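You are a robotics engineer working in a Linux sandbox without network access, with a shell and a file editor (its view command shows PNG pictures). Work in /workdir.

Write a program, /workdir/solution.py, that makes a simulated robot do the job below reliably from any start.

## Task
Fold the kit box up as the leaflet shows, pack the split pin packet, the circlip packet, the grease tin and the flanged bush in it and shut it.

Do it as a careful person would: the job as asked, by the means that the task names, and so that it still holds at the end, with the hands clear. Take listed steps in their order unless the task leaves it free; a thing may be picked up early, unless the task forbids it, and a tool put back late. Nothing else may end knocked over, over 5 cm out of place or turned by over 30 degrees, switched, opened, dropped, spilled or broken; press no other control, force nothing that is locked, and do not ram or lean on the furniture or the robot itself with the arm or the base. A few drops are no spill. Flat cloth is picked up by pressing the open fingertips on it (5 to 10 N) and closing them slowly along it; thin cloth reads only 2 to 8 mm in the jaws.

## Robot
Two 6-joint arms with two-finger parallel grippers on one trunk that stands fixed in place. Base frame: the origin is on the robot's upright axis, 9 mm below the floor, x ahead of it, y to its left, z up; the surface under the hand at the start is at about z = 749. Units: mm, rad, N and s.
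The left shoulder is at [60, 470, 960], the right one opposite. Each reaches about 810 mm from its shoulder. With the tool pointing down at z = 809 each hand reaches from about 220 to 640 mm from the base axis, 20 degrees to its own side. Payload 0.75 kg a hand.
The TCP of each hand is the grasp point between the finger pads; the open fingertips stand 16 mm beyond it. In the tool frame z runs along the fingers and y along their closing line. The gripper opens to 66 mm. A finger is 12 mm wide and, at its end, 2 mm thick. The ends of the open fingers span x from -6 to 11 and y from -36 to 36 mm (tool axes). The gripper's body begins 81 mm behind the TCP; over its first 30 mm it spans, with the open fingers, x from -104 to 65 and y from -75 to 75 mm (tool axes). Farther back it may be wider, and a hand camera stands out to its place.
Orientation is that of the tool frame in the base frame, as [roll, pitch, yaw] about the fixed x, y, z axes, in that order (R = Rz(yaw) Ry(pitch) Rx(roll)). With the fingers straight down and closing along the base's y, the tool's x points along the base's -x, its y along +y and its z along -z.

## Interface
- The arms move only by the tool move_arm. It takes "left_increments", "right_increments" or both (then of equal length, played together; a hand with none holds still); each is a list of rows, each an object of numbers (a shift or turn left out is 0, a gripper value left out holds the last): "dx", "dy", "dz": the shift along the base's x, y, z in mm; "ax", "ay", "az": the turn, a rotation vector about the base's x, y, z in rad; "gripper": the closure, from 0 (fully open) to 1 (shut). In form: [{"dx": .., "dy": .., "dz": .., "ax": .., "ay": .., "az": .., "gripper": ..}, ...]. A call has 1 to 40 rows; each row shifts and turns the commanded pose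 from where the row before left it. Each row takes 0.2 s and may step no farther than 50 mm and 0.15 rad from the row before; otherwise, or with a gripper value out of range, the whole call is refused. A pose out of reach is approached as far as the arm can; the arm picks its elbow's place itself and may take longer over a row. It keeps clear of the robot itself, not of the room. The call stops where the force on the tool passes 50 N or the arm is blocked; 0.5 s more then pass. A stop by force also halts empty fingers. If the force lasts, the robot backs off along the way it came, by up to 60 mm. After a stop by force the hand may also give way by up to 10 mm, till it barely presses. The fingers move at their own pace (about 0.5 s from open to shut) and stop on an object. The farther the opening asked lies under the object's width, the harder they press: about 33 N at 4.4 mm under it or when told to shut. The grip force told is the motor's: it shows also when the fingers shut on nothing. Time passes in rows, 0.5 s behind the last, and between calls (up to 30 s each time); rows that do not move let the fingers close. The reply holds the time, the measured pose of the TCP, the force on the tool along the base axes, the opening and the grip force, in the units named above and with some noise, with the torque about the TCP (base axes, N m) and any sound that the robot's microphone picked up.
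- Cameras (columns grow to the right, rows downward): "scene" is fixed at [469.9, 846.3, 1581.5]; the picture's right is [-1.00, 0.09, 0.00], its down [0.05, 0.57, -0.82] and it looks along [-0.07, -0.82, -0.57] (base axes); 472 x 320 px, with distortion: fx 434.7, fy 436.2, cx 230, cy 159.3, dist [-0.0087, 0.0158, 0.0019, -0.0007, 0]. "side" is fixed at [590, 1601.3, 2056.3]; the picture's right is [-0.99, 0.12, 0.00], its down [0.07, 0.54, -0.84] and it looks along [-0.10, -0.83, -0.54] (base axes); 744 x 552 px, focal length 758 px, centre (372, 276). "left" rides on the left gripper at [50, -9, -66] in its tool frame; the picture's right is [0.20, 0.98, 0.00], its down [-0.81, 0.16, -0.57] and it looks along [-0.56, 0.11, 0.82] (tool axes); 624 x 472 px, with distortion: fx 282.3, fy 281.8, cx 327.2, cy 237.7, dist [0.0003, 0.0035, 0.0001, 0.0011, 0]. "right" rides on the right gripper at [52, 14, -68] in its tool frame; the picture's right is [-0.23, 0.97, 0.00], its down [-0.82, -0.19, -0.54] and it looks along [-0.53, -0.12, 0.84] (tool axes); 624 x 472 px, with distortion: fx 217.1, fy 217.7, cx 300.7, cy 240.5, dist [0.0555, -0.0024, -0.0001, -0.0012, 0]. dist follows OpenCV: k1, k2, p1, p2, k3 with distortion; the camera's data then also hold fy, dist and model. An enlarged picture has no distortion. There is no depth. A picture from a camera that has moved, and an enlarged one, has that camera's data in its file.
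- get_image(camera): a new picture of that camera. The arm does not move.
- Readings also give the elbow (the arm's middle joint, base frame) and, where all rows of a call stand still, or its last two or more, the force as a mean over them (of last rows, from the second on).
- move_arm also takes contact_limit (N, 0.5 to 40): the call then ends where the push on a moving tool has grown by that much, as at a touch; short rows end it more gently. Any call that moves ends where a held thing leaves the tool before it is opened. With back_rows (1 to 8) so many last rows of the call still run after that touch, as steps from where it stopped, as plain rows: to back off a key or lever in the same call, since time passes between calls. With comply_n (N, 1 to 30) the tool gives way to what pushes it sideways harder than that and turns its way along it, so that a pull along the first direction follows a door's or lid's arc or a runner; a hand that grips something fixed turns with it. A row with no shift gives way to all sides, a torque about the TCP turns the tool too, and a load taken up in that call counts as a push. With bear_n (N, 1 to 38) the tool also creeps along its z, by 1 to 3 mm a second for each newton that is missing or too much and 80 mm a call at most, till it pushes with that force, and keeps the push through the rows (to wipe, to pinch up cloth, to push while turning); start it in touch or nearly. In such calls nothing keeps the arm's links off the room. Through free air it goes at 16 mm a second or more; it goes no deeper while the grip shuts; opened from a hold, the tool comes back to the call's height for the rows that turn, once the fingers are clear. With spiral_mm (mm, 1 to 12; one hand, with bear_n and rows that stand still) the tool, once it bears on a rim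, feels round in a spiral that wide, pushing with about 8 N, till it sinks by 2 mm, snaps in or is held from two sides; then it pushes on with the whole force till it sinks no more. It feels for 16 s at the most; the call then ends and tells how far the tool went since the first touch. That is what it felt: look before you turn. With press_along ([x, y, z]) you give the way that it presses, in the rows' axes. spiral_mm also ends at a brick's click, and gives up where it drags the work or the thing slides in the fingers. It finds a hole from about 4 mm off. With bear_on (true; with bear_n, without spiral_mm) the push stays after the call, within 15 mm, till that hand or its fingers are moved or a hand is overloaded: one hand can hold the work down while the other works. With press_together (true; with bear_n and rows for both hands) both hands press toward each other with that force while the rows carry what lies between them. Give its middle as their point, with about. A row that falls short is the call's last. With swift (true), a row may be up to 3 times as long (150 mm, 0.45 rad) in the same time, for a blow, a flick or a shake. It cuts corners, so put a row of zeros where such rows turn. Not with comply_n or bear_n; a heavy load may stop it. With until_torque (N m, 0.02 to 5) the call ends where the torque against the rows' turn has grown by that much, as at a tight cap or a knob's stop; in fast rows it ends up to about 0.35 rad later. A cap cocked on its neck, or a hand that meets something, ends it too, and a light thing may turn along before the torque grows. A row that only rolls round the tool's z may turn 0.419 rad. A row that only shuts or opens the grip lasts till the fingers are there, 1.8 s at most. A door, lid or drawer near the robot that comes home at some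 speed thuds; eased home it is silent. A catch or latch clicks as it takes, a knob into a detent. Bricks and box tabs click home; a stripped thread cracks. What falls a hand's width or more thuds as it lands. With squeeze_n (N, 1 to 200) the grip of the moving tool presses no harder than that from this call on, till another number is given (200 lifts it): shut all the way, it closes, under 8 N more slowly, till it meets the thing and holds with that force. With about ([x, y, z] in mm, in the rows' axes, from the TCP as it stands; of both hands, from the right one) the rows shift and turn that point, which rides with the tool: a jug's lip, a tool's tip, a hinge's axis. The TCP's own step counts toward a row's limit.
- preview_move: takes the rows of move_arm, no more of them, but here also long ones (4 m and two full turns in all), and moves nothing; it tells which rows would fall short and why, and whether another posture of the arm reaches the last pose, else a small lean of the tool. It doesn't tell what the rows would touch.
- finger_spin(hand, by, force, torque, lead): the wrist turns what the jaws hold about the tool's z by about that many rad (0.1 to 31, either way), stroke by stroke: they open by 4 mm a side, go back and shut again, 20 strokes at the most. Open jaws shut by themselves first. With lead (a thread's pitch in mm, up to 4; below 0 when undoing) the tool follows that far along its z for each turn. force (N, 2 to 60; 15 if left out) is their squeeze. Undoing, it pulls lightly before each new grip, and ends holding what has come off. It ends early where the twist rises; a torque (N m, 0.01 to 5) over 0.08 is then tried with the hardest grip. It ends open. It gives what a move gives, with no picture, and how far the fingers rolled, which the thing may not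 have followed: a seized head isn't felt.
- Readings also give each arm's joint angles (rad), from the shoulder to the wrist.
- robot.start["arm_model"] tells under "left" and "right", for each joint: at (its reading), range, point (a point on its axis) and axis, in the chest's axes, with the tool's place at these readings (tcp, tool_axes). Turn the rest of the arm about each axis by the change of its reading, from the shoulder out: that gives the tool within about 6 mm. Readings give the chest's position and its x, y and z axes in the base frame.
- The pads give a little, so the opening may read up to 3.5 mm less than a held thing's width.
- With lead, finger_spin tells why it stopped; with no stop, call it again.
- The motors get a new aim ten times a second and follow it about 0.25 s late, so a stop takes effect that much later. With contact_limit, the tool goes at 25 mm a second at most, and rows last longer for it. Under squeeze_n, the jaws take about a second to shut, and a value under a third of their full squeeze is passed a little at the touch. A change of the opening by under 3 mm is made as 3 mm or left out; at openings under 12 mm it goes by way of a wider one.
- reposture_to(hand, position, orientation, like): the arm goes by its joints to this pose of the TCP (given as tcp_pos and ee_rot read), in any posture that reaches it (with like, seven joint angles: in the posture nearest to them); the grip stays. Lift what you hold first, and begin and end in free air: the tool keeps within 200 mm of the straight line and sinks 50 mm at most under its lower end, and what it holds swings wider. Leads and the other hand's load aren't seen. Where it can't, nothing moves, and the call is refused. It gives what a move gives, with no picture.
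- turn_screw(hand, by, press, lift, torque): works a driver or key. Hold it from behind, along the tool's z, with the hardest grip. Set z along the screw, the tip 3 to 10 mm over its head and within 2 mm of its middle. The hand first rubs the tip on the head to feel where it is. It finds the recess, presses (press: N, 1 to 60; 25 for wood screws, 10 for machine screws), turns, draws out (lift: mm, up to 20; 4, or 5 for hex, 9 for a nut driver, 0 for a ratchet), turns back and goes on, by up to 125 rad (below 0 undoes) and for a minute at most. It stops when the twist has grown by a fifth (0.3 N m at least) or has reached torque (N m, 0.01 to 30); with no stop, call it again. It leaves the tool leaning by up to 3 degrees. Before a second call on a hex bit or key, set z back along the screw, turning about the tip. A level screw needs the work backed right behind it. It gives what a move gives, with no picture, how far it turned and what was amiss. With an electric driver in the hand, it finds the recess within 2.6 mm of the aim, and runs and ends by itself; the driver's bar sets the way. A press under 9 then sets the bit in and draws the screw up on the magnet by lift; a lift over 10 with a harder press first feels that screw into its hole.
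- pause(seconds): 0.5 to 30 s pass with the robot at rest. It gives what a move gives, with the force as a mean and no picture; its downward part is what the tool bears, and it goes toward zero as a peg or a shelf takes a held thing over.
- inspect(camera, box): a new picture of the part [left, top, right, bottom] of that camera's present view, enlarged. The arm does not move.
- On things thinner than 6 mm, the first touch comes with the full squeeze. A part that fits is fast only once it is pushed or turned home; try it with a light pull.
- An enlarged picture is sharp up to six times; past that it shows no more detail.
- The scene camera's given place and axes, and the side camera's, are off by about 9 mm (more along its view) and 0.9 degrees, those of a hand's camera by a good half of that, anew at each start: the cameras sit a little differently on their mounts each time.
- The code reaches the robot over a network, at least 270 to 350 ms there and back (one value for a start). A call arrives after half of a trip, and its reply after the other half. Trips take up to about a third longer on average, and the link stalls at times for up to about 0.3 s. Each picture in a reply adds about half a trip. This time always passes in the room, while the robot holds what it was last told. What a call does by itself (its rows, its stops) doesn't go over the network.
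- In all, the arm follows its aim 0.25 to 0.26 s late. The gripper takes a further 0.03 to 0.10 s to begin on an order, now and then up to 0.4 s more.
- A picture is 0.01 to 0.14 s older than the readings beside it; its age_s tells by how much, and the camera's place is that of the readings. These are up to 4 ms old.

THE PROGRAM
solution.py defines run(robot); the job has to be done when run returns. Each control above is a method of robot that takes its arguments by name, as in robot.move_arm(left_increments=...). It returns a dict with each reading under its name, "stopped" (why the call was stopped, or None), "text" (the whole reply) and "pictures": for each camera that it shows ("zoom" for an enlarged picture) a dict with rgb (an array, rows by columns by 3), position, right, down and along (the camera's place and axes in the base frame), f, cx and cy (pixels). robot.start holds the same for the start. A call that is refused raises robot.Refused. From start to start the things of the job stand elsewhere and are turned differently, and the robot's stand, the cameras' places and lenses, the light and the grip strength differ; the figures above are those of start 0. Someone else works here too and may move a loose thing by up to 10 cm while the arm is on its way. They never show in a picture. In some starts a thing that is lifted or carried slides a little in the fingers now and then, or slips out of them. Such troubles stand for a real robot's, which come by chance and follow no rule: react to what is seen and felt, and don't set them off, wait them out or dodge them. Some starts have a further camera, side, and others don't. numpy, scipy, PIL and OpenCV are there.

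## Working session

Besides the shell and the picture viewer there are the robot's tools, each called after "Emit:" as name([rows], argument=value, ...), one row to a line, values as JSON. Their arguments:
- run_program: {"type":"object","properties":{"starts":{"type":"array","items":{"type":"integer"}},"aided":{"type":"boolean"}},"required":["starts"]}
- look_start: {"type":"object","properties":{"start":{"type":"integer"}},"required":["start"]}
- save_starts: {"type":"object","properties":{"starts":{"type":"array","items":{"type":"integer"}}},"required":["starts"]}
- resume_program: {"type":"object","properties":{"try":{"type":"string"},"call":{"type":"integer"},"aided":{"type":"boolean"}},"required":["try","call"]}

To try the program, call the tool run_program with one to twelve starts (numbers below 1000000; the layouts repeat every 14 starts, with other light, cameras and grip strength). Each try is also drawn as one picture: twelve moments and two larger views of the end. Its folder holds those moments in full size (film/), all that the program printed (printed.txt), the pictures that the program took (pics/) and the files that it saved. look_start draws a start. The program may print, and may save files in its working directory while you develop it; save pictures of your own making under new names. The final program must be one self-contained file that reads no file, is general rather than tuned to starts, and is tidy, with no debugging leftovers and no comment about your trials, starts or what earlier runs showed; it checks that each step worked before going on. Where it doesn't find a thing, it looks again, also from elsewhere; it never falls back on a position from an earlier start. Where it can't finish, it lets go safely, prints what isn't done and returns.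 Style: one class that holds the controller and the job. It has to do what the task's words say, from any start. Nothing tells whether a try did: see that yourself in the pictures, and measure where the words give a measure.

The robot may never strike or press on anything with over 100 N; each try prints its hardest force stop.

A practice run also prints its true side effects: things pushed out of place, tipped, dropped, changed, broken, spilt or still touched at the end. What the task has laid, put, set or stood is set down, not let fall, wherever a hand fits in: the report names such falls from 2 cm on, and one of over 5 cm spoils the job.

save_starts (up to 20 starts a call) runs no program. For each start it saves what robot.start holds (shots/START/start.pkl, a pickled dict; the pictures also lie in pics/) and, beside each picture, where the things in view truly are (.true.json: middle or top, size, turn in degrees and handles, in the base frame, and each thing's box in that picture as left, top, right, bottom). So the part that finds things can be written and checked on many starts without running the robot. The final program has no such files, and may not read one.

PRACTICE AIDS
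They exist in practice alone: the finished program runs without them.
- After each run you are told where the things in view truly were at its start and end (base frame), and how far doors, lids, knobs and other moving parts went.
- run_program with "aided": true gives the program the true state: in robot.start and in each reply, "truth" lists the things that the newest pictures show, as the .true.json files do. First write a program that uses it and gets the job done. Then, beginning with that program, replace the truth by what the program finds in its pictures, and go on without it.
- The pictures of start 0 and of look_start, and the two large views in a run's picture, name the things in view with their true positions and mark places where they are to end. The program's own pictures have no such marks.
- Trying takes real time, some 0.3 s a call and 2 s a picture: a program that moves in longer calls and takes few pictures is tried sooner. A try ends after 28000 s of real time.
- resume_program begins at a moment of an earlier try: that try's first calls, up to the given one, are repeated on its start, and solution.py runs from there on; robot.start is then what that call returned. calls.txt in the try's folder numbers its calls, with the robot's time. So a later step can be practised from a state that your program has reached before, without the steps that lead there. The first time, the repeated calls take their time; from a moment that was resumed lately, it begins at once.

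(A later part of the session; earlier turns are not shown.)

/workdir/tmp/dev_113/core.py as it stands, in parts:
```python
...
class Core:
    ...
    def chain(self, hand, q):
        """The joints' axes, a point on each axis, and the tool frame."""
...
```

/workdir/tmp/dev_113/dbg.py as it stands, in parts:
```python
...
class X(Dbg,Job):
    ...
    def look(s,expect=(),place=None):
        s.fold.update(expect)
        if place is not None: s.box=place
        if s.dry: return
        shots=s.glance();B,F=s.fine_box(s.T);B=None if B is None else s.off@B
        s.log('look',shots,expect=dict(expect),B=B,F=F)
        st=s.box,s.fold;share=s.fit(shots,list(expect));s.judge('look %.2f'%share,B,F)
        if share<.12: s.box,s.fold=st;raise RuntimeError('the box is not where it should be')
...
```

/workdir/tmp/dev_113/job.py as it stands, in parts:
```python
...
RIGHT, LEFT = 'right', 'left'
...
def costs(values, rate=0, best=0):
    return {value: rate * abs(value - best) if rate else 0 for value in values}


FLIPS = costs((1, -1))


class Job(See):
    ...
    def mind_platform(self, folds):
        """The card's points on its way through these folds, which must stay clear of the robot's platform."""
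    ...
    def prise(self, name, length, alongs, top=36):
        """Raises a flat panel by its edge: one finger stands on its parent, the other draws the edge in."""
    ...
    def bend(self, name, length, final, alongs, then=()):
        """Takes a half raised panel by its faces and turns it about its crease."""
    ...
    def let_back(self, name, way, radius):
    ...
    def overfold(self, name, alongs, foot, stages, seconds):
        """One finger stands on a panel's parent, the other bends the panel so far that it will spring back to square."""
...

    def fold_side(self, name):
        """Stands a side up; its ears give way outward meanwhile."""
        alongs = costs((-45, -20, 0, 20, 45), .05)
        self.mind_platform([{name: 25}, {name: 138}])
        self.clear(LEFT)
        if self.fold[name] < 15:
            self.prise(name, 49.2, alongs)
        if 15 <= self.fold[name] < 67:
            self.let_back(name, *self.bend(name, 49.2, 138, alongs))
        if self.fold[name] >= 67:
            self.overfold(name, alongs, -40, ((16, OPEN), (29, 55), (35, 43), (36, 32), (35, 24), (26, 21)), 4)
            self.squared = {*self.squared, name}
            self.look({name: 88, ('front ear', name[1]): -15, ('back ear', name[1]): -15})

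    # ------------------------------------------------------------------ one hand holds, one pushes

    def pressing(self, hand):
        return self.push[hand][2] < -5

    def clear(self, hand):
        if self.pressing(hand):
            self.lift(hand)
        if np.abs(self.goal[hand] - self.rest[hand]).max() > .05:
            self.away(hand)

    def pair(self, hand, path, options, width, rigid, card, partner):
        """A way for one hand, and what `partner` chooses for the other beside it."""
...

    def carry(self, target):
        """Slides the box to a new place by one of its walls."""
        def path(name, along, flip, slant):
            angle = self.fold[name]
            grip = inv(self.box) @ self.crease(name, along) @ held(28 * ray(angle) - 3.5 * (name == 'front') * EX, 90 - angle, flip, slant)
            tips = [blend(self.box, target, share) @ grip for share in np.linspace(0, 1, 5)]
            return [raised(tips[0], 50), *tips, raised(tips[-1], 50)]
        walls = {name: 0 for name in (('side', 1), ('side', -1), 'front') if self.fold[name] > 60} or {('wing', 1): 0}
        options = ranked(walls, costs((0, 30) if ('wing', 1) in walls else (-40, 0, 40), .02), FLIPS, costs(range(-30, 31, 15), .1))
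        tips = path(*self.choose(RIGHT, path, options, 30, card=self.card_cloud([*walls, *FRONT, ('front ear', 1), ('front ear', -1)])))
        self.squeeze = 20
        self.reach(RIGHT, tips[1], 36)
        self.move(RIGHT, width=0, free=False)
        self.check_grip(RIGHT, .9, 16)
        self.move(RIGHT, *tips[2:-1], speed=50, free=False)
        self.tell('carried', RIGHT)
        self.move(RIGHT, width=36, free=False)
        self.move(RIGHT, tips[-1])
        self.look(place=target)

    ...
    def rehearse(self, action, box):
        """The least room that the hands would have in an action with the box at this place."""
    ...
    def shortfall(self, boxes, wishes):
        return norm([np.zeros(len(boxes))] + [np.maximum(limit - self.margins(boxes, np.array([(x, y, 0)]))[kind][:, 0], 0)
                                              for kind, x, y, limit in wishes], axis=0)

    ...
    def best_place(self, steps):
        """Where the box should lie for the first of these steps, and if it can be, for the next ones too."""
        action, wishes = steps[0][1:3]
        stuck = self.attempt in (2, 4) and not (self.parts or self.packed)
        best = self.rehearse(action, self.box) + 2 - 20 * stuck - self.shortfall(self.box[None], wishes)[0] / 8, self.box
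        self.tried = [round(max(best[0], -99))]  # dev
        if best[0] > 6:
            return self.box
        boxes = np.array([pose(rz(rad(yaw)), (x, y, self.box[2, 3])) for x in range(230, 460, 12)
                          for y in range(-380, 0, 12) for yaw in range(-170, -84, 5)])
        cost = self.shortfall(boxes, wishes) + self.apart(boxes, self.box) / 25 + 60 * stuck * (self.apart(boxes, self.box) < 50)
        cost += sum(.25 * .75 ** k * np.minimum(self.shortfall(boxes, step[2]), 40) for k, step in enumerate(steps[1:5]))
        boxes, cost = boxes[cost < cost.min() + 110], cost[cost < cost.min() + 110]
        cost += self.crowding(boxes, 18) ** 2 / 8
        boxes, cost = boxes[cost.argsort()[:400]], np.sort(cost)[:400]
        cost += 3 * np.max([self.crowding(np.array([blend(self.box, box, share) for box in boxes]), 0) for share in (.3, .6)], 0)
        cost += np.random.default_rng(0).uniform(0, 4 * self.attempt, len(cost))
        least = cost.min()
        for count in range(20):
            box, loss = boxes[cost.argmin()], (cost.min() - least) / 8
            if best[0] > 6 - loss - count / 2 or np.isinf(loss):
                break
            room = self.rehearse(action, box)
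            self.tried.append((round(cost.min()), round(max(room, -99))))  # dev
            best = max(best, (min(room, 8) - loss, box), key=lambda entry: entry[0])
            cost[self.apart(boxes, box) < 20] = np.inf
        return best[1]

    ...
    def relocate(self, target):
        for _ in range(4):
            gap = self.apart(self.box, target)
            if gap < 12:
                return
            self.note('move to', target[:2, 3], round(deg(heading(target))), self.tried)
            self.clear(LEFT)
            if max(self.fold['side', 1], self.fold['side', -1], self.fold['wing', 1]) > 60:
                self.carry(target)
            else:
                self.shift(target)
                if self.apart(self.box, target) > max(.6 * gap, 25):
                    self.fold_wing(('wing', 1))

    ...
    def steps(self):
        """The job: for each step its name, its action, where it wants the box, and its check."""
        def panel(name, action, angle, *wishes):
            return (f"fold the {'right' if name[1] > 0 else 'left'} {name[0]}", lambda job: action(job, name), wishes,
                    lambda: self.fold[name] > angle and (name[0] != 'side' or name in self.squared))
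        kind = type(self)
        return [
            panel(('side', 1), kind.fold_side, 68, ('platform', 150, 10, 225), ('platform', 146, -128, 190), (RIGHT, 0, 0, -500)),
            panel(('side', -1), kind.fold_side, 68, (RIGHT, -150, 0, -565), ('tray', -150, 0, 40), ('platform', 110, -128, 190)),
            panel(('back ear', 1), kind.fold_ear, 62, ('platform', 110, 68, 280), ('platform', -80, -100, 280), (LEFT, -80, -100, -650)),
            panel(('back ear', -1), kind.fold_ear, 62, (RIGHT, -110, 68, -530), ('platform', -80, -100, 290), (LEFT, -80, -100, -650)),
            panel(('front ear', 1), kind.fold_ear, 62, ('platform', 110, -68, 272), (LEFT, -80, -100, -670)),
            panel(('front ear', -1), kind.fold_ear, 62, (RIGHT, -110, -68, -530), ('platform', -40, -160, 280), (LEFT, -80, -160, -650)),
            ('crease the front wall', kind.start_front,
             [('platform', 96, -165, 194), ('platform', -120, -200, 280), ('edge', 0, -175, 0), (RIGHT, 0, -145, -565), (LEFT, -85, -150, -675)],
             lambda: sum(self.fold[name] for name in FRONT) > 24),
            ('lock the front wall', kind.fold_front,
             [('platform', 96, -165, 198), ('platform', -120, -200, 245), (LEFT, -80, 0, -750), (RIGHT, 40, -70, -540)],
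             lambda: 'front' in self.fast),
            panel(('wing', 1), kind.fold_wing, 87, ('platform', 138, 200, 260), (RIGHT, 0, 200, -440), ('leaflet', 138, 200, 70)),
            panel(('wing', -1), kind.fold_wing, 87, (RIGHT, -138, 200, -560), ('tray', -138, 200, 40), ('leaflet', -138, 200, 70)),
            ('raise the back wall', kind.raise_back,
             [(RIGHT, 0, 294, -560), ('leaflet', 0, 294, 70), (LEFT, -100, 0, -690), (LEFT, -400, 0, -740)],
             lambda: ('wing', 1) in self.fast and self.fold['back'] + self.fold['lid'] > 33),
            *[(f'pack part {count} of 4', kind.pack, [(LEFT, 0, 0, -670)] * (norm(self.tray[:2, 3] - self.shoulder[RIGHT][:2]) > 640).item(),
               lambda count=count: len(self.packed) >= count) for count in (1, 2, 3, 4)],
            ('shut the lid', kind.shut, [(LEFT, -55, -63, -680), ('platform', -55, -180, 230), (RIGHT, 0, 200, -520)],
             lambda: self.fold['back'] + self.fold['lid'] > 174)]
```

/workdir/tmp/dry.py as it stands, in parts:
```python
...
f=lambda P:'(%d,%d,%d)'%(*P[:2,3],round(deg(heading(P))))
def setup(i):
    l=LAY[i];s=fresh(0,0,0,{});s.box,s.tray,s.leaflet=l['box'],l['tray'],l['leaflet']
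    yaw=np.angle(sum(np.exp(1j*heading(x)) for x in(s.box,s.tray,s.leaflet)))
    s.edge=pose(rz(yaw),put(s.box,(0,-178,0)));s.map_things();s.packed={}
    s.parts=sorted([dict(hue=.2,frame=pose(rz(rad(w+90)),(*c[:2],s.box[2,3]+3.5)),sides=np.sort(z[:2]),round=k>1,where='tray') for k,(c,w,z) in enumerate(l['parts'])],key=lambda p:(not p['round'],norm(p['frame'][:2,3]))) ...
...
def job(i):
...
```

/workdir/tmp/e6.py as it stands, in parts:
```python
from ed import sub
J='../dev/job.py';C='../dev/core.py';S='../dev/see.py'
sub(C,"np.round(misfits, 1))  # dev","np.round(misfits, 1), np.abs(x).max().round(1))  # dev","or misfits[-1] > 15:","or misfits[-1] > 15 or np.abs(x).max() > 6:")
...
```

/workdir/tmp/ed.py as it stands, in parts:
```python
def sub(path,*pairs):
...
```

```bash
cd /workdir/tmp; cat > sd.py <<'E'
from dry import *
for i in range(14):
    s=setup(i);o=[]
    for k in (1,-1):
        d=copy.copy(s);d.spare=18;d.fold=dict(s.fold);d.goal=dict(s.goal);d.push=dict(s.push)
        try: d.fold_side(('side',k));o.append(round(d.spare))
        except RuntimeError as e: o.append(str(e)[-12:]+'@%d'%d.fold['side',k])
    st=s.steps();print(i,f(s.box),o,[round(s.shortfall(s.box[None],x[2])[0]) for x in st[:2]],'->',f(s.best_place(st)),'slots x',put(s.box,[(-56,-65,0),(56,-65,0)])[:,0].round(),'tray',put(inv(s.box),s.tray[:3,3])[:2].round())
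E
python sd.py
```

```text
0 (269,-138,-136) ['the platform@0', 13] [128, 90] -> (350,-248,-100) slots x [264. 184.] tray [-278.   53.]
1 (300,-205,-140) ['the platform@0', 4] [91, 65] -> (350,-284,-100) slots x [301. 215.] tray [-262.  -75.]
2 (290,-85,-145) ['the platform@0', ' no free way@78'] [107, 68] -> (386,-212,-140) slots x [299. 207.] tray [-279.  -84.]
3 (308,-150,-95) ['the platform@0', 8] [22, 28] -> (374,-224,-100) slots x [248. 238.] tray [-276.   22.]
4 (301,-158,-121) ['the platform@0', 17] [74, 55] -> (362,-212,-110) slots x [274. 216.] tray [-298.   31.]
5 (402,-77,-121) [-1, ' has no room@0'] [21, 112] -> (374,-200,-120) slots x [375. 317.] tray [-246.  -43.]
6 (302,-199,-142) ['the platform@0', 12] [89, 57] -> (338,-284,-90) slots x [306. 218.] tray [-261.  -63.]
7 (355,-266,-106) [14, 10] [0, 15] -> (355,-266,-106) slots x [308. 277.] tray [-270.  -38.]
8 (341,-181,-128) ['the platform@0', 16] [40, 18] -> (374,-212,-110) slots x [324. 255.] tray [-289.  -51.]
9 (357,-153,-129) ['the platform@0', ' no free way@78'] [24, 20] -> (362,-200,-105) slots x [342. 271.] tray [-285.   -7.]
10 (372,-288,-97) [18, 18] [0, 0] -> (372,-288,-97) slots x [314. 301.] tray [-340.  -41.]
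11 (343,-208,-101) [11, ' has no room@0'] [1, 34] -> (343,-208,-101) slots x [290. 269.] tray [-255.  -60.]
12 (314,-124,-106) ['the platform@0', 14] [39, 30] -> (362,-164,-100) slots x [267. 236.] tray [-310.   33.]
13 (362,-285,-101) [18, 17] [0, 2] -> (362,-285,-101) slots x [309. 288.] tray [-284.  -11.]
```

```bash
cd /workdir/tmp; python - <<'E'
from ed import sub
sub('../dev/job.py',("    def fold_side(self","    # ------------------------------------------------------------------ one hand holds"),
'''    def raise_side(self, name):
        self.mind_platform([{name: 25}, {name: 138}])
        self.clear(LEFT)
        if self.fold[name] < 15:
            self.prise(name, 49.2, ALONG_SIDE)
        if 15 <= self.fold[name] <= 67:
            self.let_back(name, *self.bend(name, 49.2, 138, ALONG_SIDE))

    def square_side(self, name):
        """Sets a raised side upright; its ears give way outward meanwhile."""
        self.mind_platform([{name: 90}, {name: 138}])
        self.clear(LEFT)
        self.overfold(name, ALONG_SIDE, -40, ((16, OPEN), (29, 55), (35, 43), (36, 32), (35, 24), (26, 21)), 4)
        self.squared = {*self.squared, name}
        self.look({name: 88, ('front ear', name[1]): -15, ('back ear', name[1]): -15})

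''',
"FLIPS = costs((1, -1))\n","FLIPS, ALONG_SIDE = costs((1, -1)), costs((-45, -20, 0, 20, 45), .05)\n",
("""            return (f"fold the {'right'""","            panel(('back ear', 1)"),
'''            return (f"fold the {'right' if name[1] > 0 else 'left'} {name[0]}", lambda job: action(job, name), wishes,
                    lambda: self.fold[name] > angle)

        def side(name, *wishes):
            first = panel(name, kind.raise_side, 67, *wishes)
            return first, (first[0].replace('fold', 'square'), lambda job: job.square_side(name), wishes, lambda: name in self.squared)
        kind = type(self)
        sides = [side(('side', 1), ('platform', 150, 10, 225), ('platform', 146, -128, 190), (RIGHT, 0, 0, -500)),
                 side(('side', -1), (RIGHT, -150, 0, -565), ('tray', -150, 0, 40), ('platform', 110, -128, 190))]
        return [
            *itertools.chain(*sorted(sides, key=lambda pair: -min(self.rehearse(pair[0][1], self.box), 8))),
''',
"""        if best[0] > 6:
            return self.box
""","""        if best[0] > 6 or np.isfinite(best[0]) and not (stuck or self.handles()):
            return self.box
""",
"""            if max(self.fold['side', 1], self.fold['side', -1], self.fold['wing', 1]) > 60:
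""","""            if self.handles():
""",
"""        walls = {name: 0 for name in (('side', 1), ('side', -1), 'front') if self.fold[name] > 60} or {('wing', 1): 0}
""","""        walls = costs(self.handles())
""",
"""    def carry(self, target):""",'''    def handles(self):
        """The panels by which the box can be slid: the walls that stand, or else a wing."""
        standing = [name for name in (('side', 1), ('side', -1), 'front', ('wing', 1)) if self.fold[name] > 60]
        return [name for name in standing if name != ('wing', 1)] or standing

    def carry(self, target):''')
E
TO=4 timeout 560 python dry.py 2>&1 | grep -v short | cut -c1-200
```

```text
0 (269,-138,-136): ls12 ->(362,-224,-110)[1] sls18 rs13 srs18 3s
1 (300,-205,-140): ls3 sls18 ->(386,-236,-120)[1] rs18 srs18 3s
2 (290,-85,-145): ls8 sls FAIL the right hand has no free way 1s
3 (308,-150,-95): ls7 sls7 ->(374,-224,-100)[1] rs17 srs18 2s
4 (301,-158,-121): ls16 sls18 ->(362,-212,-110)[1] rs13 srs18 3s
5 (402,-77,-121): rs-1 ->(374,-200,-120)[1] srs18 ls15 sls17 4s
6 (302,-199,-142): ls12 sls18 ->(374,-224,-115)[1]!0 rs18 srs18 3s
7 (355,-266,-106): rs13 srs18 ls9 sls18 0s
8 (341,-181,-128): ls16 sls18 ->(374,-212,-110)[1] rs18 srs18 3s
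9 (357,-153,-129): ls10 sls FAIL the right hand has no free way 1s
10 (372,-288,-97): rs18 srs18 ls18 sls18 0s
11 (343,-208,-101): rs11 srs18 ->(326,-248,-85)[1] ls7 sls11 1s
12 (314,-124,-106): ls13 sls18 ->(362,-104,-105)[1] rs9 srs17 4s
13 (362,-285,-101): rs17 srs18 ls17 sls17 0s
```

```bash
cd /workdir; cat solution.py; ls dev tmp | head -100; wc -l dev/*.py; diff -r tmp/dev_113 dev | grep -v pyc | head -300
```

```text
import sys,os;sys.path[:0]=['/workdir/dev']
from dbg import *
@guarded
def run(robot):
    s=X(Spy(robot));s.most=7;s.last=15;n=int(os.getcwd().split('start')[-1])
    s.survey(); s.anchor()
    s.go()
dev:
__pycache__
core.py
dbg.py
flat.py
job.py
kin.py
see.py

tmp:
__pycache__
a.py
al.py
all_scene.png
all_side.png
b.py
build.py
bush.py
c.py
col.py
core_v1.py
core_v2.py
core_v3.py
d.py
d1.txt
d9.py
dev_082
dev_084
dev_085
dev_087
dev_094
dev_100
dev_101
dev_109
dev_113
drv_dev.py
drv_drop.py
drv_full.py
drv_pr.py
dry.py
e1.py
e2.py
e3.py
e4.py
e5.py
e6.py
ed.py
ev.py
ev1.py
ev2.py
exp1.py
exp2.py
fb.py
fi.py
final.py
fit3.pkl
fit8.pkl
fitall.pkl
fo.py
fp.py
ft.py
g.py
hd.py
hp.py
hp2.py
job_v1.py
job_v2.py
job_v3.py
lag.py
lay.py
layouts.pkl
lg.py
lk.py
lk1.py
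lk2.py
lk3.py
loc.py
m.png
m2.png
map.py
map2.py
map_lock.npy
map_rise.npy
map_start.npy
mon.py
mont.py
o.py
off.py
p.py
pe.py
pl.py
pr.py
pv.py
q.py
q2.py
rf.py
rr.py
sd.py
see_v2.py
see_v3.py
   662 dev/core.py
   133 dev/dbg.py
    67 dev/flat.py
  1384 dev/job.py
    57 dev/kin.py
   252 dev/see.py
  2555 total
diff -r tmp/dev_113/job.py dev/job.py
41c41
< FLIPS = costs((1, -1))
---
> FLIPS, ALONG_SIDE = costs((1, -1)), costs((-45, -20, 0, 20, 45), .05)
338,340c338
<     def fold_side(self, name):
<         """Stands a side up; its ears give way outward meanwhile."""
<         alongs = costs((-45, -20, 0, 20, 45), .05)
---
>     def raise_side(self, name):
344,350c342,352
<             self.prise(name, 49.2, alongs)
<         if 15 <= self.fold[name] < 67:
<             self.let_back(name, *self.bend(name, 49.2, 138, alongs))
<         if self.fold[name] >= 67:
<             self.overfold(name, alongs, -40, ((16, OPEN), (29, 55), (35, 43), (36, 32), (35, 24), (26, 21)), 4)
<             self.squared = {*self.squared, name}
<             self.look({name: 88, ('front ear', name[1]): -15, ('back ear', name[1]): -15})
---
>             self.prise(name, 49.2, ALONG_SIDE)
>         if 15 <= self.fold[name] <= 67:
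>             self.let_back(name, *self.bend(name, 49.2, 138, ALONG_SIDE))
> 
>     def square_side(self, name):
>         """Sets a raised side upright; its ears give way outward meanwhile."""
>         self.mind_platform([{name: 90}, {name: 138}])
>         self.clear(LEFT)
>         self.overfold(name, ALONG_SIDE, -40, ((16, OPEN), (29, 55), (35, 43), (36, 32), (35, 24), (26, 21)), 4)
>         self.squared = {*self.squared, name}
>         self.look({name: 88, ('front ear', name[1]): -15, ('back ear', name[1]): -15})
661a664,668
>     def handles(self):
>         """The panels by which the box can be slid: the walls that stand, or else a wing."""
>         standing = [name for name in (('side', 1), ('side', -1), 'front', ('wing', 1)) if self.fold[name] > 60]
>         return [name for name in standing if name != ('wing', 1)] or standing
> 
669c676
<         walls = {name: 0 for name in (('side', 1), ('side', -1), 'front') if self.fold[name] > 60} or {('wing', 1): 0}
---
>         walls = costs(self.handles())
891c898
<         if best[0] > 6:
---
>         if best[0] > 6 or np.isfinite(best[0]) and not (stuck or self.handles()):
924c931
<             if max(self.fold['side', 1], self.fold['side', -1], self.fold['wing', 1]) > 60:
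---
>             if self.handles():
1349c1356,1360
<                     lambda: self.fold[name] > angle and (name[0] != 'side' or name in self.squared))
---
>                     lambda: self.fold[name] > angle)
> 
>         def side(name, *wishes):
>             first = panel(name, kind.raise_side, 67, *wishes)
>             return first, (first[0].replace('fold', 'square'), lambda job: job.square_side(name), wishes, lambda: name in self.squared)
1350a1362,1363
>         sides = [side(('side', 1), ('platform', 150, 10, 225), ('platform', 146, -128, 190), (RIGHT, 0, 0, -500)),
>                  side(('side', -1), (RIGHT, -150, 0, -565), ('tray', -150, 0, 40), ('platform', 110, -128, 190))]
1352,1353c1365
<             panel(('side', 1), kind.fold_side, 68, ('platform', 150, 10, 225), ('platform', 146, -128, 190), (RIGHT, 0, 0, -500)),
<             panel(('side', -1), kind.fold_side, 68, (RIGHT, -150, 0, -565), ('tray', -150, 0, 40), ('platform', 110, -128, 190)),
---
>             *itertools.chain(*sorted(sides, key=lambda pair: -min(self.rehearse(pair[0][1], self.box), 8))),
```

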